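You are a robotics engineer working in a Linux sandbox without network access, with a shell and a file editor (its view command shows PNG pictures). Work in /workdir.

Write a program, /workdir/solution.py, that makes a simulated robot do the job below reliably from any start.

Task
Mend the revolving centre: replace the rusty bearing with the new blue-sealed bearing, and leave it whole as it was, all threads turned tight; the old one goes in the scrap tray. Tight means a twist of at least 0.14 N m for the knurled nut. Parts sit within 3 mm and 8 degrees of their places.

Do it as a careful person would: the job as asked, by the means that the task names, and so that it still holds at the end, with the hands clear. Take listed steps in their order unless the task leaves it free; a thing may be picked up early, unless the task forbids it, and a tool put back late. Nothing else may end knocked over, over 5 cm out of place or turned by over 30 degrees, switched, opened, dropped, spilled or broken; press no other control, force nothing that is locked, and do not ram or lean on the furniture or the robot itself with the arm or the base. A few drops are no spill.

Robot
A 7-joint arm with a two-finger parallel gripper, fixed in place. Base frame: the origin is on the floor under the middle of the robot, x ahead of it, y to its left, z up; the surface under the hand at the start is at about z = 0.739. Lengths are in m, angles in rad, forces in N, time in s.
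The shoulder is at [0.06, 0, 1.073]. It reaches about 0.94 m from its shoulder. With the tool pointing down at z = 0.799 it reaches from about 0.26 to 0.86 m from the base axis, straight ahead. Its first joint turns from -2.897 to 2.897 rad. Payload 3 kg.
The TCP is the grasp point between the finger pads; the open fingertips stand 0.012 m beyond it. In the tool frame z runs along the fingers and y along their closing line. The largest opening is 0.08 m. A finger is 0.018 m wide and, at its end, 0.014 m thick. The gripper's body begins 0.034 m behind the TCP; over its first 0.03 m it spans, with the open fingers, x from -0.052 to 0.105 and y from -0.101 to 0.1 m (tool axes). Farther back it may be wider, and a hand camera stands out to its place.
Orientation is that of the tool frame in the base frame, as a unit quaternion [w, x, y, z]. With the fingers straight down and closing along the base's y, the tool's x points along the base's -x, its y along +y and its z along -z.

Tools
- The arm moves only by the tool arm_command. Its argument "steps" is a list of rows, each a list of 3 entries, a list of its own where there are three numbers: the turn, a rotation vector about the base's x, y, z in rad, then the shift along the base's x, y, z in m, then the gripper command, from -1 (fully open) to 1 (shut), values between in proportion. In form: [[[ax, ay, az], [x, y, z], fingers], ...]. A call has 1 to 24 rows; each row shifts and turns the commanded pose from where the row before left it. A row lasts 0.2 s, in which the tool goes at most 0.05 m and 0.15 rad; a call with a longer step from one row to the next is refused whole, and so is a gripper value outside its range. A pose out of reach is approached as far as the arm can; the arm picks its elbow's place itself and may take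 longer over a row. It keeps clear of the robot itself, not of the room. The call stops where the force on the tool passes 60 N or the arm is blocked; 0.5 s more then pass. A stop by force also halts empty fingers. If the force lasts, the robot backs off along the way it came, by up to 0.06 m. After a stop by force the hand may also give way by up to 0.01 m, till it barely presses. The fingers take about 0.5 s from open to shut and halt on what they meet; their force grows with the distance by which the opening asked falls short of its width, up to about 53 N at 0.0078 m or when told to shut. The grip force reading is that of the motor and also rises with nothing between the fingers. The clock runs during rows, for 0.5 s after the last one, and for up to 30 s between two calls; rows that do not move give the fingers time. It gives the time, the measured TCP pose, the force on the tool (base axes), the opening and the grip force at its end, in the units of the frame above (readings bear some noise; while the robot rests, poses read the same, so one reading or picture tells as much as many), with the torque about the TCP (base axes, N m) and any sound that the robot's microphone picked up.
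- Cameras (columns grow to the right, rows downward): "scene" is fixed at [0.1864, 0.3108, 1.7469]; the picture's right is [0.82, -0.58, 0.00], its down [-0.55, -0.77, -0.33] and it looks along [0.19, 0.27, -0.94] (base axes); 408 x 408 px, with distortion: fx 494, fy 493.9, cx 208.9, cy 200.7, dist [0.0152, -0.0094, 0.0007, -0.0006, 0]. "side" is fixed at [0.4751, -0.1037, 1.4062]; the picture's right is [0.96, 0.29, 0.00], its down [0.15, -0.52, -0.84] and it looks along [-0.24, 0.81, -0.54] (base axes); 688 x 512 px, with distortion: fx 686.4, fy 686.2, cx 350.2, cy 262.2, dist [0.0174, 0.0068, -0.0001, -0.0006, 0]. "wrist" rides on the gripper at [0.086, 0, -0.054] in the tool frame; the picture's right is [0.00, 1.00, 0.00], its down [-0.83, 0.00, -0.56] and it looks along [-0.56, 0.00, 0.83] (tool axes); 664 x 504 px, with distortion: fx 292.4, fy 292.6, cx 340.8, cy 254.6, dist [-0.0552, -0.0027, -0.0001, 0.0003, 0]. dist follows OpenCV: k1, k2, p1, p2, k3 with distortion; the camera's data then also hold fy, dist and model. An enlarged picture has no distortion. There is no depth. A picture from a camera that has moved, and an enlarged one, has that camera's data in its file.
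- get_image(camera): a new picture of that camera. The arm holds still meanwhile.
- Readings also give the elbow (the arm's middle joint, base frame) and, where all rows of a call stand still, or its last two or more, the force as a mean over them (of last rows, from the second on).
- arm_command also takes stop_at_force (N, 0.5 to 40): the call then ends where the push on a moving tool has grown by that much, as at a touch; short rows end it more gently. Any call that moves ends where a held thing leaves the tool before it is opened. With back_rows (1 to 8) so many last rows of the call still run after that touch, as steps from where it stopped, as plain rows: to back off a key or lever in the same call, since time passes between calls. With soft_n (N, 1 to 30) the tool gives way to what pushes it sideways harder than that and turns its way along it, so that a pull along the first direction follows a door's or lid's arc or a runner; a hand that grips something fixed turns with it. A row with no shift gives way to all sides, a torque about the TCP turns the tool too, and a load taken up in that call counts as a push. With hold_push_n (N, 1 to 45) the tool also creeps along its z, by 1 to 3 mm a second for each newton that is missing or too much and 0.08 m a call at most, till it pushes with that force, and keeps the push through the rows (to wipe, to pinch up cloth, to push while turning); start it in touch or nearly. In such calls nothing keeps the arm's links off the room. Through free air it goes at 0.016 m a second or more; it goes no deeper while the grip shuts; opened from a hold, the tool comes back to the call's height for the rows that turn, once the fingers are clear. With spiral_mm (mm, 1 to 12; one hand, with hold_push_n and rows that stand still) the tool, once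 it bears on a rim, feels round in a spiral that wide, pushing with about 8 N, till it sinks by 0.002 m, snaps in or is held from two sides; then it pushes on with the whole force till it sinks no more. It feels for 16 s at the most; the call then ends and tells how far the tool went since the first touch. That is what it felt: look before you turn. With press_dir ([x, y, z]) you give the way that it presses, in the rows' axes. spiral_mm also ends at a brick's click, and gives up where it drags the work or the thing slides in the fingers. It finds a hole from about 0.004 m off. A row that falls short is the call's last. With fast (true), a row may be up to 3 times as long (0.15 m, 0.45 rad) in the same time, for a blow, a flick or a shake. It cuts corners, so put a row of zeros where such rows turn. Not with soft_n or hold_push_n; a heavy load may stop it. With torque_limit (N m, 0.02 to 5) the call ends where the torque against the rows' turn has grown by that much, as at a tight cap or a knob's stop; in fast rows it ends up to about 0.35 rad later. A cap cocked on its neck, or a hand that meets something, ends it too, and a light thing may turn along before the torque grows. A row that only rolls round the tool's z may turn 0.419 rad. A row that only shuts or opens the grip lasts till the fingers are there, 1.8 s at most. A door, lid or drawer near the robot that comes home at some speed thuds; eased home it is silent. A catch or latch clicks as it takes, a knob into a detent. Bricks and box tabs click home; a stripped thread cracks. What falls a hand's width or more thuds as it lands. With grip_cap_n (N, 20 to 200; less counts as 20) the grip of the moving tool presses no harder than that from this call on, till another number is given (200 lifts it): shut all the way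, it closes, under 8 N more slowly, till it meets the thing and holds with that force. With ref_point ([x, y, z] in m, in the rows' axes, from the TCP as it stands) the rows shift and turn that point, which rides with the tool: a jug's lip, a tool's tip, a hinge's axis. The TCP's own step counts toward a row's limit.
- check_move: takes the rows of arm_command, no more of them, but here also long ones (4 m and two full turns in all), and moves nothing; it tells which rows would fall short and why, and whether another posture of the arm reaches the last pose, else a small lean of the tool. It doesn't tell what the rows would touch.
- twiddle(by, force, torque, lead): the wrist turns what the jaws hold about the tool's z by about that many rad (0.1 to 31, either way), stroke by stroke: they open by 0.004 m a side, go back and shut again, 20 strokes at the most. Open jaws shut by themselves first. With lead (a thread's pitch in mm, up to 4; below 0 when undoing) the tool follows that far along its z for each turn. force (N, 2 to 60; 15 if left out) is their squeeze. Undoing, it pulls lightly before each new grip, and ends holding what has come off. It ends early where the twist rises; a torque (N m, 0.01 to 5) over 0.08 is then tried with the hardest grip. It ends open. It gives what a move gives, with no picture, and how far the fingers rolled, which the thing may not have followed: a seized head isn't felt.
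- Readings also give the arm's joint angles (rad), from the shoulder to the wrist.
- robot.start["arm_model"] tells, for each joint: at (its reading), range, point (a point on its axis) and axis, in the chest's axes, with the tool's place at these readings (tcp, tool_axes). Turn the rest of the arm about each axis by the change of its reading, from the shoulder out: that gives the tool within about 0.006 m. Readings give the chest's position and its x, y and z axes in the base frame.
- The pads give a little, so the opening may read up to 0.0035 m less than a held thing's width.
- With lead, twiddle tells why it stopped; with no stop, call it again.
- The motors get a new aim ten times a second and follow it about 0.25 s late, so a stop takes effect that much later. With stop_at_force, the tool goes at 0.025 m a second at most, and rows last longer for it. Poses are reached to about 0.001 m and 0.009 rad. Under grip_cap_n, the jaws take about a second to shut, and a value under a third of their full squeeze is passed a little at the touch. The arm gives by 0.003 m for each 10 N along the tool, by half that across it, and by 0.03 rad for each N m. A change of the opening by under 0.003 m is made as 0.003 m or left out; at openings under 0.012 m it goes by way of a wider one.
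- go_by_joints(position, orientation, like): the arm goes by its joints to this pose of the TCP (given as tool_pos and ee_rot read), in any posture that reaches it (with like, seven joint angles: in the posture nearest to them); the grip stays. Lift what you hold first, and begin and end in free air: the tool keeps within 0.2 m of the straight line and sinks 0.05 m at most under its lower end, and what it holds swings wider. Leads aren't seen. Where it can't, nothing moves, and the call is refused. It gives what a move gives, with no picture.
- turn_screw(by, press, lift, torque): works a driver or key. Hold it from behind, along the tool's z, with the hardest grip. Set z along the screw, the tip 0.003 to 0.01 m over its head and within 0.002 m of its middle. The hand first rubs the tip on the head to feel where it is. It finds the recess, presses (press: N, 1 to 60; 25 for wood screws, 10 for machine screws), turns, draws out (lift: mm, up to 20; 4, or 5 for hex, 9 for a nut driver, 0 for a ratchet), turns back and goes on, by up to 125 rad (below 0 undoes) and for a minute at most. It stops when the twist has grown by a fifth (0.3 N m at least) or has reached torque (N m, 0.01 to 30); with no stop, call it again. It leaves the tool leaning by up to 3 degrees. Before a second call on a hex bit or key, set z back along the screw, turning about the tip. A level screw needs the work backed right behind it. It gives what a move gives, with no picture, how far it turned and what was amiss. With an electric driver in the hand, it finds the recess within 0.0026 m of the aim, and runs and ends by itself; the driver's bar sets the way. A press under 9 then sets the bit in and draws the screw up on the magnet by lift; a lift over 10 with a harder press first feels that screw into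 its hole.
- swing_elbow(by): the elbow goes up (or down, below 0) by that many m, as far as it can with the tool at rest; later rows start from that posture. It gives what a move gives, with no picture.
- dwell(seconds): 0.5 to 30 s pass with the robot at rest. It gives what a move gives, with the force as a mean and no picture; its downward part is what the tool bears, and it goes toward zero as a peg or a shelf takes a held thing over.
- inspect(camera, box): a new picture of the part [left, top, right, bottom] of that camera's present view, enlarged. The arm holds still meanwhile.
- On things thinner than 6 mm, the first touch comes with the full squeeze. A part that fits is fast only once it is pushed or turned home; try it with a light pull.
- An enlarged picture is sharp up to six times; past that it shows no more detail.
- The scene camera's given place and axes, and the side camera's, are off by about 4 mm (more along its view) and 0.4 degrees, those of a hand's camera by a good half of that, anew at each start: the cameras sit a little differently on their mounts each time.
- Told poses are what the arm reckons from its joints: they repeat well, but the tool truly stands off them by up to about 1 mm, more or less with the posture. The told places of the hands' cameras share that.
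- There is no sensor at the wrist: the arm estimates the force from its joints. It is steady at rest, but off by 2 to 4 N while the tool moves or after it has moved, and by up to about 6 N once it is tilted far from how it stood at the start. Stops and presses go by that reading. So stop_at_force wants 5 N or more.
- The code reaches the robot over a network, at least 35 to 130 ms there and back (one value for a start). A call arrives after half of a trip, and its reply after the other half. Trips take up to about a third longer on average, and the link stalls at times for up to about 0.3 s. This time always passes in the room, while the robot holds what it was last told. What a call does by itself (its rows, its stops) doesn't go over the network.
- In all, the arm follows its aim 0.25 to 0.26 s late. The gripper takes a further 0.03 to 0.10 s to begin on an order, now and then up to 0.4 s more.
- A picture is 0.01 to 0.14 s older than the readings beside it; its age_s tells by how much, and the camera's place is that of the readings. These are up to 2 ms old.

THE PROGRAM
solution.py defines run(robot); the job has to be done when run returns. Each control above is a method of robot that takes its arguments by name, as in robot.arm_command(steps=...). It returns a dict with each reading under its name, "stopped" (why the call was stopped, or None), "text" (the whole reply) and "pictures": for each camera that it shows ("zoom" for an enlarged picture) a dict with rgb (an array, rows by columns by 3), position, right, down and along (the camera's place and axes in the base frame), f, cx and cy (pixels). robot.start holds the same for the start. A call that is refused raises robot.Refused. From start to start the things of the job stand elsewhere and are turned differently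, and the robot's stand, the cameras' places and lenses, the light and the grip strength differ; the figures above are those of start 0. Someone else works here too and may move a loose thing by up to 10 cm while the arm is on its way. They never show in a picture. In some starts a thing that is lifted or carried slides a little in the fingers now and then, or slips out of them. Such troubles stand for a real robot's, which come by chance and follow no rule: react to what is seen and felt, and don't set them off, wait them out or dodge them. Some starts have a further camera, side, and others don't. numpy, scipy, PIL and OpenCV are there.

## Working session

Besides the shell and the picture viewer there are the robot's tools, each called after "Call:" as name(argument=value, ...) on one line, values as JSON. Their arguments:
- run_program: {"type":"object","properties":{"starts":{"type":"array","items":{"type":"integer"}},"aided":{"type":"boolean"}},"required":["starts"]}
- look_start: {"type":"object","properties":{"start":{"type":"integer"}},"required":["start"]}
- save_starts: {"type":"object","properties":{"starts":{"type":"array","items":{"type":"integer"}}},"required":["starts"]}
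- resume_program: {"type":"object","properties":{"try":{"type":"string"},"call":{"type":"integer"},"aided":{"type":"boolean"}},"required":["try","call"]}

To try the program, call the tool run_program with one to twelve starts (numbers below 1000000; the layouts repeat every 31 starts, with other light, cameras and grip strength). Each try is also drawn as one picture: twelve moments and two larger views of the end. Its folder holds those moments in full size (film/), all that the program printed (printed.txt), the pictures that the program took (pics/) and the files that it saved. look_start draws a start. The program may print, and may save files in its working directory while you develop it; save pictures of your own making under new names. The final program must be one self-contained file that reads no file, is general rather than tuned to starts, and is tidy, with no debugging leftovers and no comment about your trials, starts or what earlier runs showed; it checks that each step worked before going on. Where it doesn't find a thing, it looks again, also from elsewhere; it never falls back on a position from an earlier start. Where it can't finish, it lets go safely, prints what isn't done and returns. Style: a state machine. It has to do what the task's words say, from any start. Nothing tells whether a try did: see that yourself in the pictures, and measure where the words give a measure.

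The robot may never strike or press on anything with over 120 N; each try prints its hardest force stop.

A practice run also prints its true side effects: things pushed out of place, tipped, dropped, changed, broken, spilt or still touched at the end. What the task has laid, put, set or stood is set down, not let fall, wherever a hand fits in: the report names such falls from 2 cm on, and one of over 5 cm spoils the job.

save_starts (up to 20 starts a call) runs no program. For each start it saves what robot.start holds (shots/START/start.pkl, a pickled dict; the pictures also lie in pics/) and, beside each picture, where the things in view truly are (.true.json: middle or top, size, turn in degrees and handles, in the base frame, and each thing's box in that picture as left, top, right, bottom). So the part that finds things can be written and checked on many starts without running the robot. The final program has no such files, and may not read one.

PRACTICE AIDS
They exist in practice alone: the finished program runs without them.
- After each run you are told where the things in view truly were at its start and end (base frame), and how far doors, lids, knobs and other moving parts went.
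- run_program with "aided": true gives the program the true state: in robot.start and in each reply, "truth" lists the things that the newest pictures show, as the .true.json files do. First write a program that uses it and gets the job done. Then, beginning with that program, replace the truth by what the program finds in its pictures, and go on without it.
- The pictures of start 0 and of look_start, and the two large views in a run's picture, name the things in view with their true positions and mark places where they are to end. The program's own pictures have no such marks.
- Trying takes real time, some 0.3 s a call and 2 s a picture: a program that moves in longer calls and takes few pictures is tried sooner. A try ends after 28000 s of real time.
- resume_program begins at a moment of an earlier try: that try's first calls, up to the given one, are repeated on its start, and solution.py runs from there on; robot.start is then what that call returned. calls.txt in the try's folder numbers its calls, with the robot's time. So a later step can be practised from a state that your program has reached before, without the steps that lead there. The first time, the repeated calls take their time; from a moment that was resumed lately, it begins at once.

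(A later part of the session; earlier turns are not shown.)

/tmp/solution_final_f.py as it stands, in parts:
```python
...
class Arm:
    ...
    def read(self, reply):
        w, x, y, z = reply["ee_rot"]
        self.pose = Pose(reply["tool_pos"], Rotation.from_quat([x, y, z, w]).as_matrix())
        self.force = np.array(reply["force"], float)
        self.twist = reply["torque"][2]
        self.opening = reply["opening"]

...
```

```bash
cd /workdir && cmp solution.py /tmp/solution_final_f.py && echo same; wc -l solution.py; python -c "import ast;ast.parse(open('solution.py').read());print('parses')"; grep -nE "pickle|open\(|truth|imwrite|\.save\(" solution.py | head; sed -n 1,40p solution.py
```

```text
same
1519 solution.py
parses
"""Mend the revolving centre: change its rusty bearing for the blue-sealed one.

A state machine takes the head, nut, red bearing and spacer off the spindle and parks them, lays the
rusty bearing in the scrap tray, and builds the centre up again round the new bearing. Every part is
measured by fitting its shape to the edges in the hand camera's pictures: before it is gripped, in
the hand, and after it is let go. Lengths are in metres; shapes are described in millimetres.
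"""
from collections import namedtuple
from copy import copy
from enum import Enum, auto
from itertools import chain, product

import cv2
import numpy as np
from scipy.linalg import eigvalsh
from scipy.optimize import minimize
from scipy.spatial import cKDTree
from scipy.spatial.transform import Rotation

MM = 1e-3
UP = np.array([0.0, 0.0, 1.0])
FLAT = np.array([1.0, 1.0, 0.0])


class Dropped(Exception):
    """The held part has left the fingers."""


class Blocked(Exception):
    """The arm has met something, or can't reach where it was sent."""


class Failure(Exception):
    """The job can't go on."""


# ---------------------------------------------------------------------------------------- geometry

def length(v):
    return np.linalg.norm(v, axis=-1)
```

Call:
run_program(starts=[1182,1183,1184,1185,1186,1187,1188,1189,1190,1191,1192,1193])

```text
start 1182: the program ran to its end; ended at 635 s after 406 calls; force stops 0; side effects: none; picture: runs/065_start1182/film.png
truly, at the start (base frame, m): blue-sealed bearing middle [0.475, 0.527, 0.756], turned -157.0 degrees; centre head middle [0.422, 0.692, 0.857], turned -54.0 degrees; scrap top [0.631, 0.474, 0.756], turned -54.0 degrees
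truly, at the end (base frame, m): blue-sealed bearing middle [0.422, 0.692, 0.823], turned -146.0 degrees; centre head middle [0.422, 0.692, 0.857], turned -55.0 degrees; rusty bearing middle [0.634, 0.476, 0.762], turned -76.0 degrees; scrap top [0.631, 0.474, 0.756], turned -54.0 degrees; scrap tray middle [0.631, 0.474, 0.767], turned -54.0 degrees
The revolving centre is mended.

start 1183: the program ran to its end; ended at 559 s after 378 calls; force stops 0; side effects: none; picture: runs/065_start1183/film.png
truly, at the start (base frame, m): blue-sealed bearing middle [0.36, 0.683, 0.743], turned -170.0 degrees; centre head middle [0.234, 0.767, 0.845], turned -40.0 degrees; scrap top [0.489, 0.605, 0.743], turned -40.0 degrees
truly, at the end (base frame, m): blue-sealed bearing middle [0.234, 0.767, 0.811], turned -154.0 degrees; centre head middle [0.233, 0.767, 0.845], turned -38.0 degrees; rusty bearing middle [0.492, 0.608, 0.749], turned -63.0 degrees; scrap top [0.489, 0.605, 0.743], turned -40.0 degrees; scrap tray middle [0.489, 0.605, 0.755], turned -40.0 degrees
The head slipped out of the fingers.
The revolving centre is mended.

start 1184: the program ran to its end; ended at 643 s after 434 calls; force stops 0; side effects: none; picture: runs/065_start1184/film.png
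truly, at the start (base frame, m): blue-sealed bearing middle [0.507, 0.678, 0.745], turned 47.0 degrees; centre head middle [0.367, 0.688, 0.846], turned -49.0 degrees; scrap top [0.309, 0.554, 0.745], turned -118.0 degrees; scrap tray middle [0.309, 0.554, 0.756], turned -118.0 degrees
truly, at the end (base frame, m): thrust washer middle [0.367, 0.688, 0.803], turned -68.0 degrees; blue-sealed bearing middle [0.367, 0.689, 0.812], turned 57.0 degrees; centre head middle [0.367, 0.689, 0.846], turned -46.0 degrees; rusty bearing middle [0.311, 0.554, 0.751], turned -89.0 degrees; scrap top [0.309, 0.554, 0.745], turned -118.0 degrees; scrap tray middle [0.309, 0.554, 0.756], turned -118.0 degrees
The revolving centre is mended.

start 1185: the program ran to its end; ended at 592 s after 415 calls; force stops 0; side effects: none; picture: runs/065_start1185/film.png
truly, at the start (base frame, m): blue-sealed bearing middle [0.647, 0.337, 0.752], turned 20.0 degrees; centre head middle [0.598, 0.447, 0.853], turned -76.0 degrees; scrap top [0.482, 0.325, 0.752], turned -16.0 degrees; scrap tray middle [0.482, 0.325, 0.763], turned -16.0 degrees
truly, at the end (base frame, m): thrust washer middle [0.598, 0.447, 0.81], turned -79.0 degrees; blue-sealed bearing middle [0.598, 0.447, 0.819], turned -2.0 degrees; centre head middle [0.598, 0.447, 0.853], turned -77.0 degrees; rusty bearing middle [0.482, 0.324, 0.758], turned -79.0 degrees; scrap top [0.482, 0.325, 0.752], turned -16.0 degrees; scrap tray middle [0.482, 0.325, 0.763], turned -16.0 degrees
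The red-sealed bearing slipped out of the fingers.
The revolving centre is mended.

start 1186: the program ran to its end; ended at 547 s after 389 calls; force stops 0; side effects: none; picture: runs/065_start1186/film.png
truly, at the start (base frame, m): blue-sealed bearing middle [0.424, 0.691, 0.739], turned -31.0 degrees; centre head middle [0.335, 0.677, 0.841], turned -32.0 degrees; scrap top [0.609, 0.55, 0.739], turned -32.0 degrees
truly, at the end (base frame, m): blue-sealed bearing middle [0.335, 0.678, 0.806], turned -16.0 degrees; centre head middle [0.335, 0.678, 0.841], turned -32.0 degrees; rusty bearing middle [0.608, 0.554, 0.745], turned -55.0 degrees; scrap top [0.609, 0.55, 0.739], turned -32.0 degrees; scrap tray middle [0.609, 0.55, 0.751], turned -32.0 degrees
The blue-sealed bearing slipped out of the fingers.
The revolving centre is mended.

start 1187: the program ran to its end; ended at 555 s after 401 calls; force stops 0; side effects: none; picture: runs/065_start1187/film.png
truly, at the start (base frame, m): blue-sealed bearing middle [0.483, 0.502, 0.751], turned -134.0 degrees; centre head middle [0.452, 0.606, 0.852], turned -54.0 degrees; scrap top [0.553, 0.366, 0.751], turned 155.0 degrees
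truly, at the end (base frame, m): blue-sealed bearing middle [0.452, 0.606, 0.818], turned -148.0 degrees; centre head middle [0.452, 0.606, 0.852], turned -53.0 degrees; rusty bearing middle [0.552, 0.366, 0.757], turned -75.0 degrees; scrap top [0.553, 0.366, 0.751], turned 155.0 degrees; scrap tray middle [0.553, 0.366, 0.762], turned 155.0 degrees; centre leaflet middle [0.671, 0.649, 0.878], turned -57.0 degrees
The revolving centre is mended.

start 1188: the program ran to its end; ended at 583 s after 395 calls; force stops 0; side effects: none; picture: runs/065_start1188/film.png
truly, at the start (base frame, m): blue-sealed bearing middle [0.418, 0.422, 0.737], turned -34.0 degrees; centre head middle [0.454, 0.662, 0.839], turned -60.0 degrees; scrap top [0.562, 0.508, 0.737], turned 102.0 degrees
truly, at the end (base frame, m): thrust washer middle [0.455, 0.662, 0.796], turned -60.0 degrees; blue-sealed bearing middle [0.455, 0.662, 0.805], turned -24.0 degrees; centre head middle [0.455, 0.663, 0.839], turned -61.0 degrees; rusty bearing middle [0.564, 0.508, 0.743], turned -74.0 degrees; scrap top [0.562, 0.508, 0.737], turned 102.0 degrees; scrap tray middle [0.562, 0.508, 0.749], turned 102.0 degrees
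The revolving centre is mended.

start 1189: the program ran to its end; ended at 590 s after 400 calls; force stops 0; side effects: none; picture: runs/065_start1189/film.png
truly, at the start (base frame, m): blue-sealed bearing middle [0.499, 0.538, 0.749], turned 89.0 degrees; centre head middle [0.417, 0.608, 0.85], turned -53.0 degrees; scrap top [0.631, 0.394, 0.749], turned -53.0 degrees
truly, at the end (base frame, m): blue-sealed bearing middle [0.417, 0.609, 0.816], turned 51.0 degrees; centre head middle [0.418, 0.608, 0.85], turned -53.0 degrees; rusty bearing middle [0.634, 0.397, 0.755], turned -78.0 degrees; scrap top [0.631, 0.394, 0.749], turned -53.0 degrees; scrap tray middle [0.631, 0.394, 0.76], turned -53.0 degrees
The revolving centre is mended.

start 1190: the program ran to its end; ended at 563 s after 395 calls; force stops 0; side effects: none; picture: runs/065_start1190/film.png
truly, at the start (base frame, m): blue-sealed bearing middle [0.255, 0.653, 0.743], turned -156.0 degrees; centre head middle [0.252, 0.762, 0.844], turned -35.0 degrees; scrap top [0.52, 0.622, 0.743], turned -35.0 degrees
truly, at the end (base frame, m): blue-sealed bearing middle [0.252, 0.762, 0.81], turned -154.0 degrees; centre head middle [0.252, 0.762, 0.844], turned -34.0 degrees; rusty bearing middle [0.522, 0.626, 0.749], turned -60.0 degrees; scrap top [0.52, 0.622, 0.743], turned -35.0 degrees; scrap tray middle [0.52, 0.622, 0.754], turned -35.0 degrees
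The revolving centre is mended.

start 1191: the program ran to its end; ended at 614 s after 411 calls; force stops 0; side effects: none; picture: runs/065_start1191/film.png
truly, at the start (base frame, m): blue-sealed bearing middle [0.215, 0.596, 0.742], turned 13.0 degrees; centre head middle [0.054, 0.706, 0.843], turned -8.0 degrees; scrap top [0.357, 0.706, 0.742], turned -8.0 degrees
truly, at the end (base frame, m): blue-sealed bearing middle [0.054, 0.706, 0.809], turned 29.0 degrees; centre head middle [0.055, 0.707, 0.843], turned -9.0 degrees; rusty bearing middle [0.355, 0.71, 0.748], turned -31.0 degrees; scrap top [0.357, 0.706, 0.742], turned -8.0 degrees; scrap tray middle [0.357, 0.706, 0.753], turned -8.0 degrees
The revolving centre is mended.

start 1192: the program ran to its end; ended at 548 s after 391 calls; force stops 0; side effects: none; picture: runs/065_start1192/film.png
truly, at the start (base frame, m): blue-sealed bearing middle [0.42, 0.348, 0.755], turned 2.0 degrees; centre head middle [0.463, 0.552, 0.857], turned -59.0 degrees; scrap top [0.651, 0.315, 0.755], turned -59.0 degrees
truly, at the end (base frame, m): blue-sealed bearing middle [0.463, 0.552, 0.822], turned 12.0 degrees; centre head middle [0.463, 0.552, 0.857], turned -58.0 degrees; rusty bearing middle [0.656, 0.315, 0.761], turned -85.0 degrees; scrap top [0.651, 0.315, 0.755], turned -59.0 degrees; scrap tray middle [0.651, 0.315, 0.767], turned -59.0 degrees
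The revolving centre is mended.

start 1193: the program ran to its end; ended at 572 s after 399 calls; force stops 0; side effects: none; picture: runs/065_start1193/film.png
truly, at the start (base frame, m): blue-sealed bearing middle [0.215, 0.564, 0.748], turned -161.0 degrees; centre head middle [0.329, 0.716, 0.849], turned -48.0 degrees; scrap top [0.473, 0.611, 0.748], turned 94.0 degrees
truly, at the end (base frame, m): blue-sealed bearing middle [0.329, 0.716, 0.815], turned -164.0 degrees; centre head middle [0.329, 0.716, 0.849], turned -51.0 degrees; rusty bearing middle [0.473, 0.611, 0.754], turned -60.0 degrees; scrap top [0.473, 0.611, 0.748], turned 94.0 degrees; scrap tray middle [0.473, 0.611, 0.759], turned 94.0 degrees
The revolving centre is mended.
```

View /workdir/runs/065_start1183/film.png

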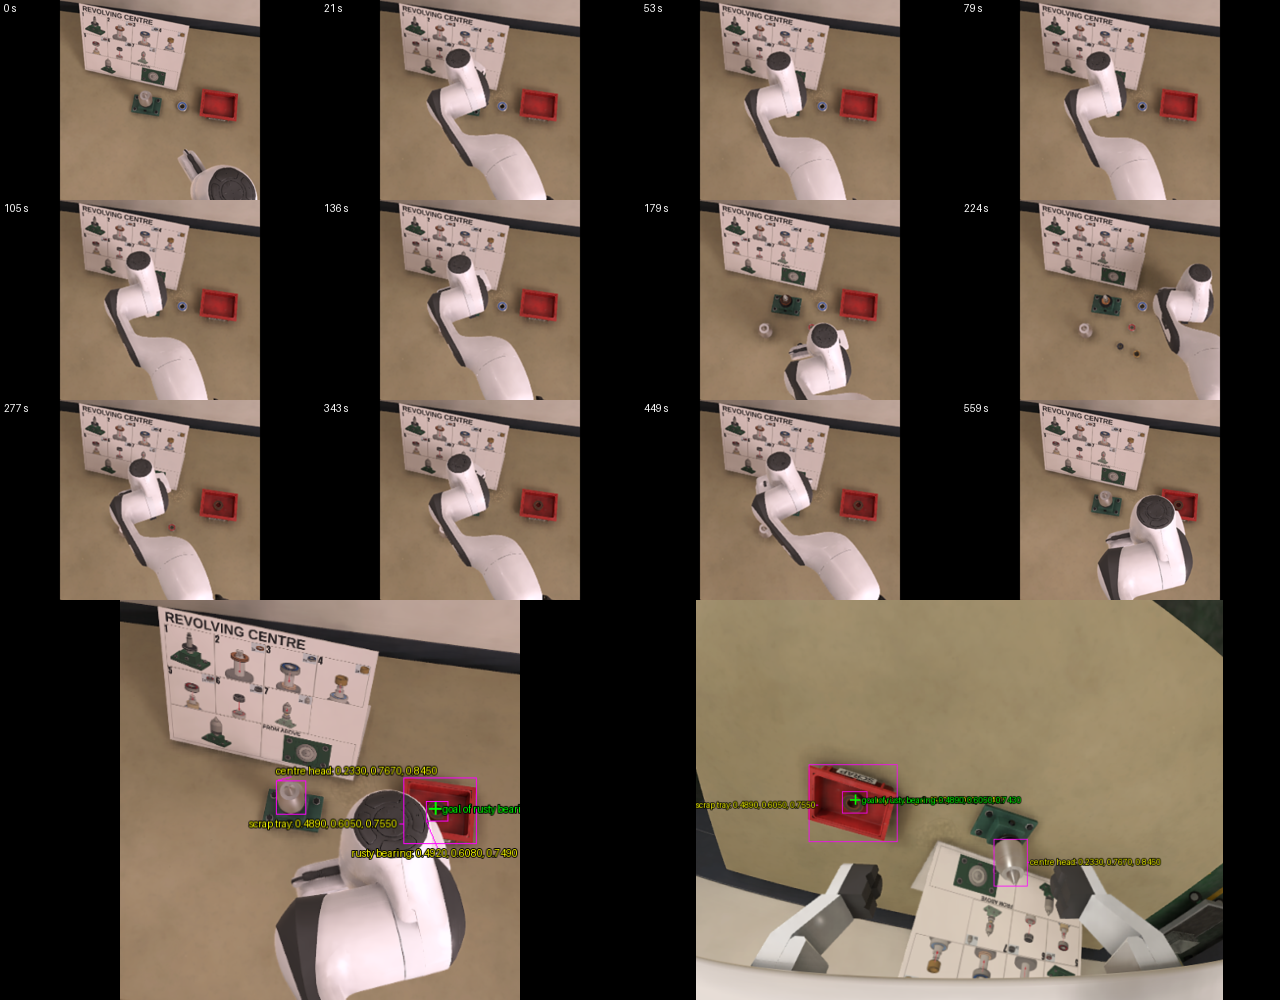

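View /workdir/runs/065_start1186/film.png

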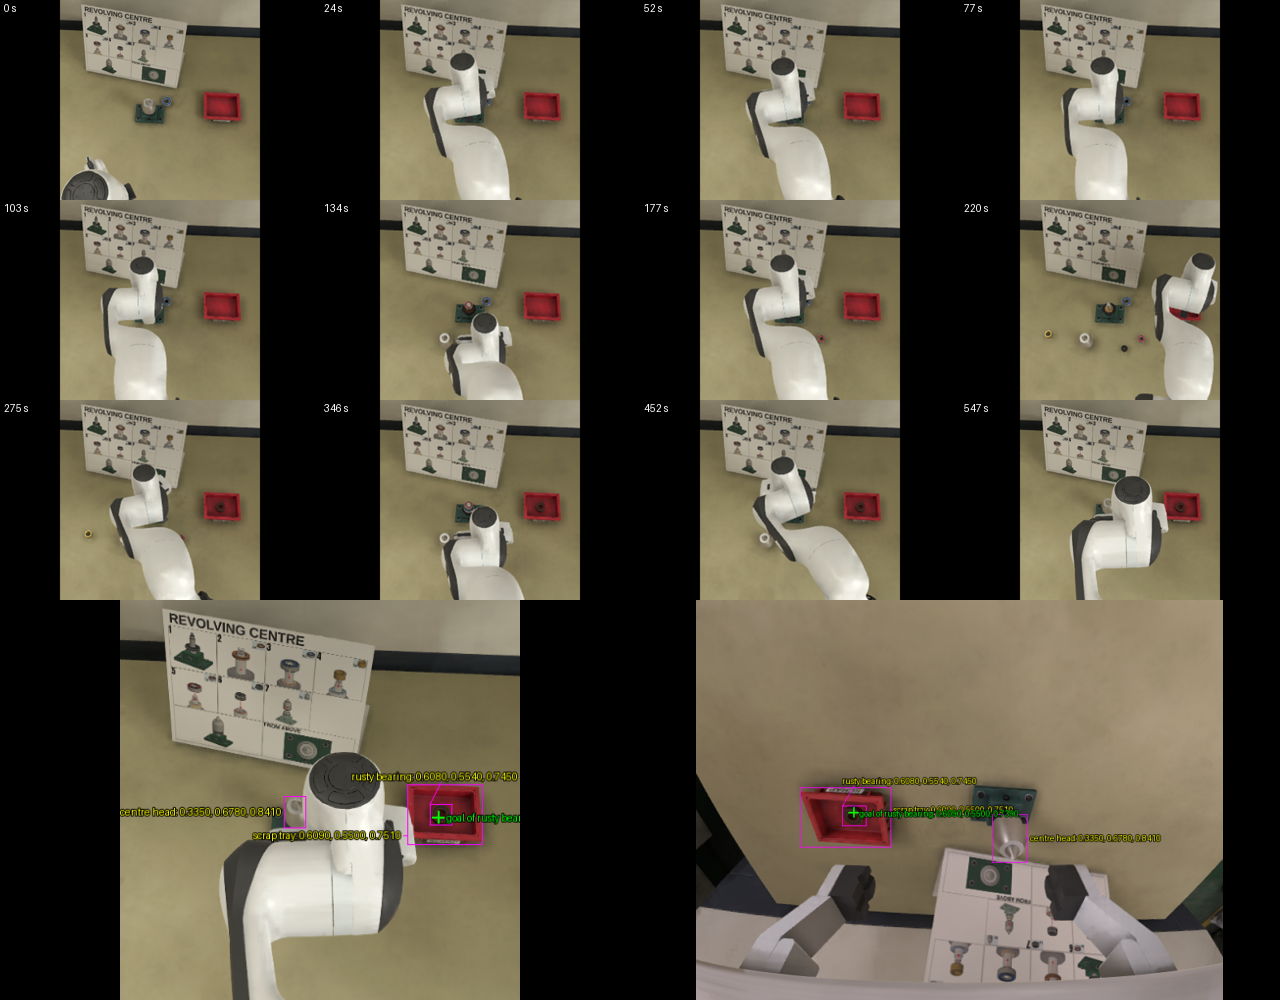

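```bash
cd /workdir && for d in runs/063_* runs/064_* runs/065_*; do echo "$d: $(tr '\n' '|' < $d/printed.txt)"; done; cmp solution.py /tmp/solution_final_f.py && echo same
```

```text
runs/063_start1158: The revolving centre is mended.|
runs/063_start1159: The head slipped out of the fingers.|The red-sealed bearing slipped out of the fingers.|The revolving centre is mended.|
runs/063_start1160: The revolving centre is mended.|
runs/063_start1161: The revolving centre is mended.|
runs/063_start1162: The revolving centre is mended.|
runs/063_start1163: The revolving centre is mended.|
runs/063_start1164: The revolving centre is mended.|
runs/063_start1165: The revolving centre is mended.|
runs/063_start1166: The revolving centre is mended.|
runs/063_start1167: The revolving centre is mended.|
runs/063_start1168: The head slipped out of the fingers.|The revolving centre is mended.|
runs/063_start1169: The revolving centre is mended.|
runs/064_start1170: The revolving centre is mended.|
runs/064_start1171: The red-sealed bearing slipped out of the fingers.|The revolving centre is mended.|
runs/064_start1172: The revolving centre is mended.|
runs/064_start1173: The revolving centre is mended.|
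runs/064_start1174: The revolving centre is mended.|
runs/064_start1175: The revolving centre is mended.|
runs/064_start1176: The revolving centre is mended.|
runs/064_start1177: The revolving centre is mended.|
runs/064_start1178: The revolving centre is mended.|
runs/064_start1179: The revolving centre is mended.|
runs/064_start1180: The revolving centre is mended.|
runs/064_start1181: The red-sealed bearing slipped out of the fingers.|The revolving centre is mended.|
runs/065_start1182: The revolving centre is mended.|
runs/065_start1183: The head slipped out of the fingers.|The revolving centre is mended.|
runs/065_start1184: The revolving centre is mended.|
runs/065_start1185: The red-sealed bearing slipped out of the fingers.|The revolving centre is mended.|
runs/065_start1186: The blue-sealed bearing slipped out of the fingers.|The revolving centre is mended.|
runs/065_start1187: The revolving centre is mended.|
runs/065_start1188: The revolving centre is mended.|
runs/065_start1189: The revolving centre is mended.|
runs/065_start1190: The revolving centre is mended.|
runs/065_start1191: The revolving centre is mended.|
runs/065_start1192: The revolving centre is mended.|
runs/065_start1193: The revolving centre is mended.|
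same
```

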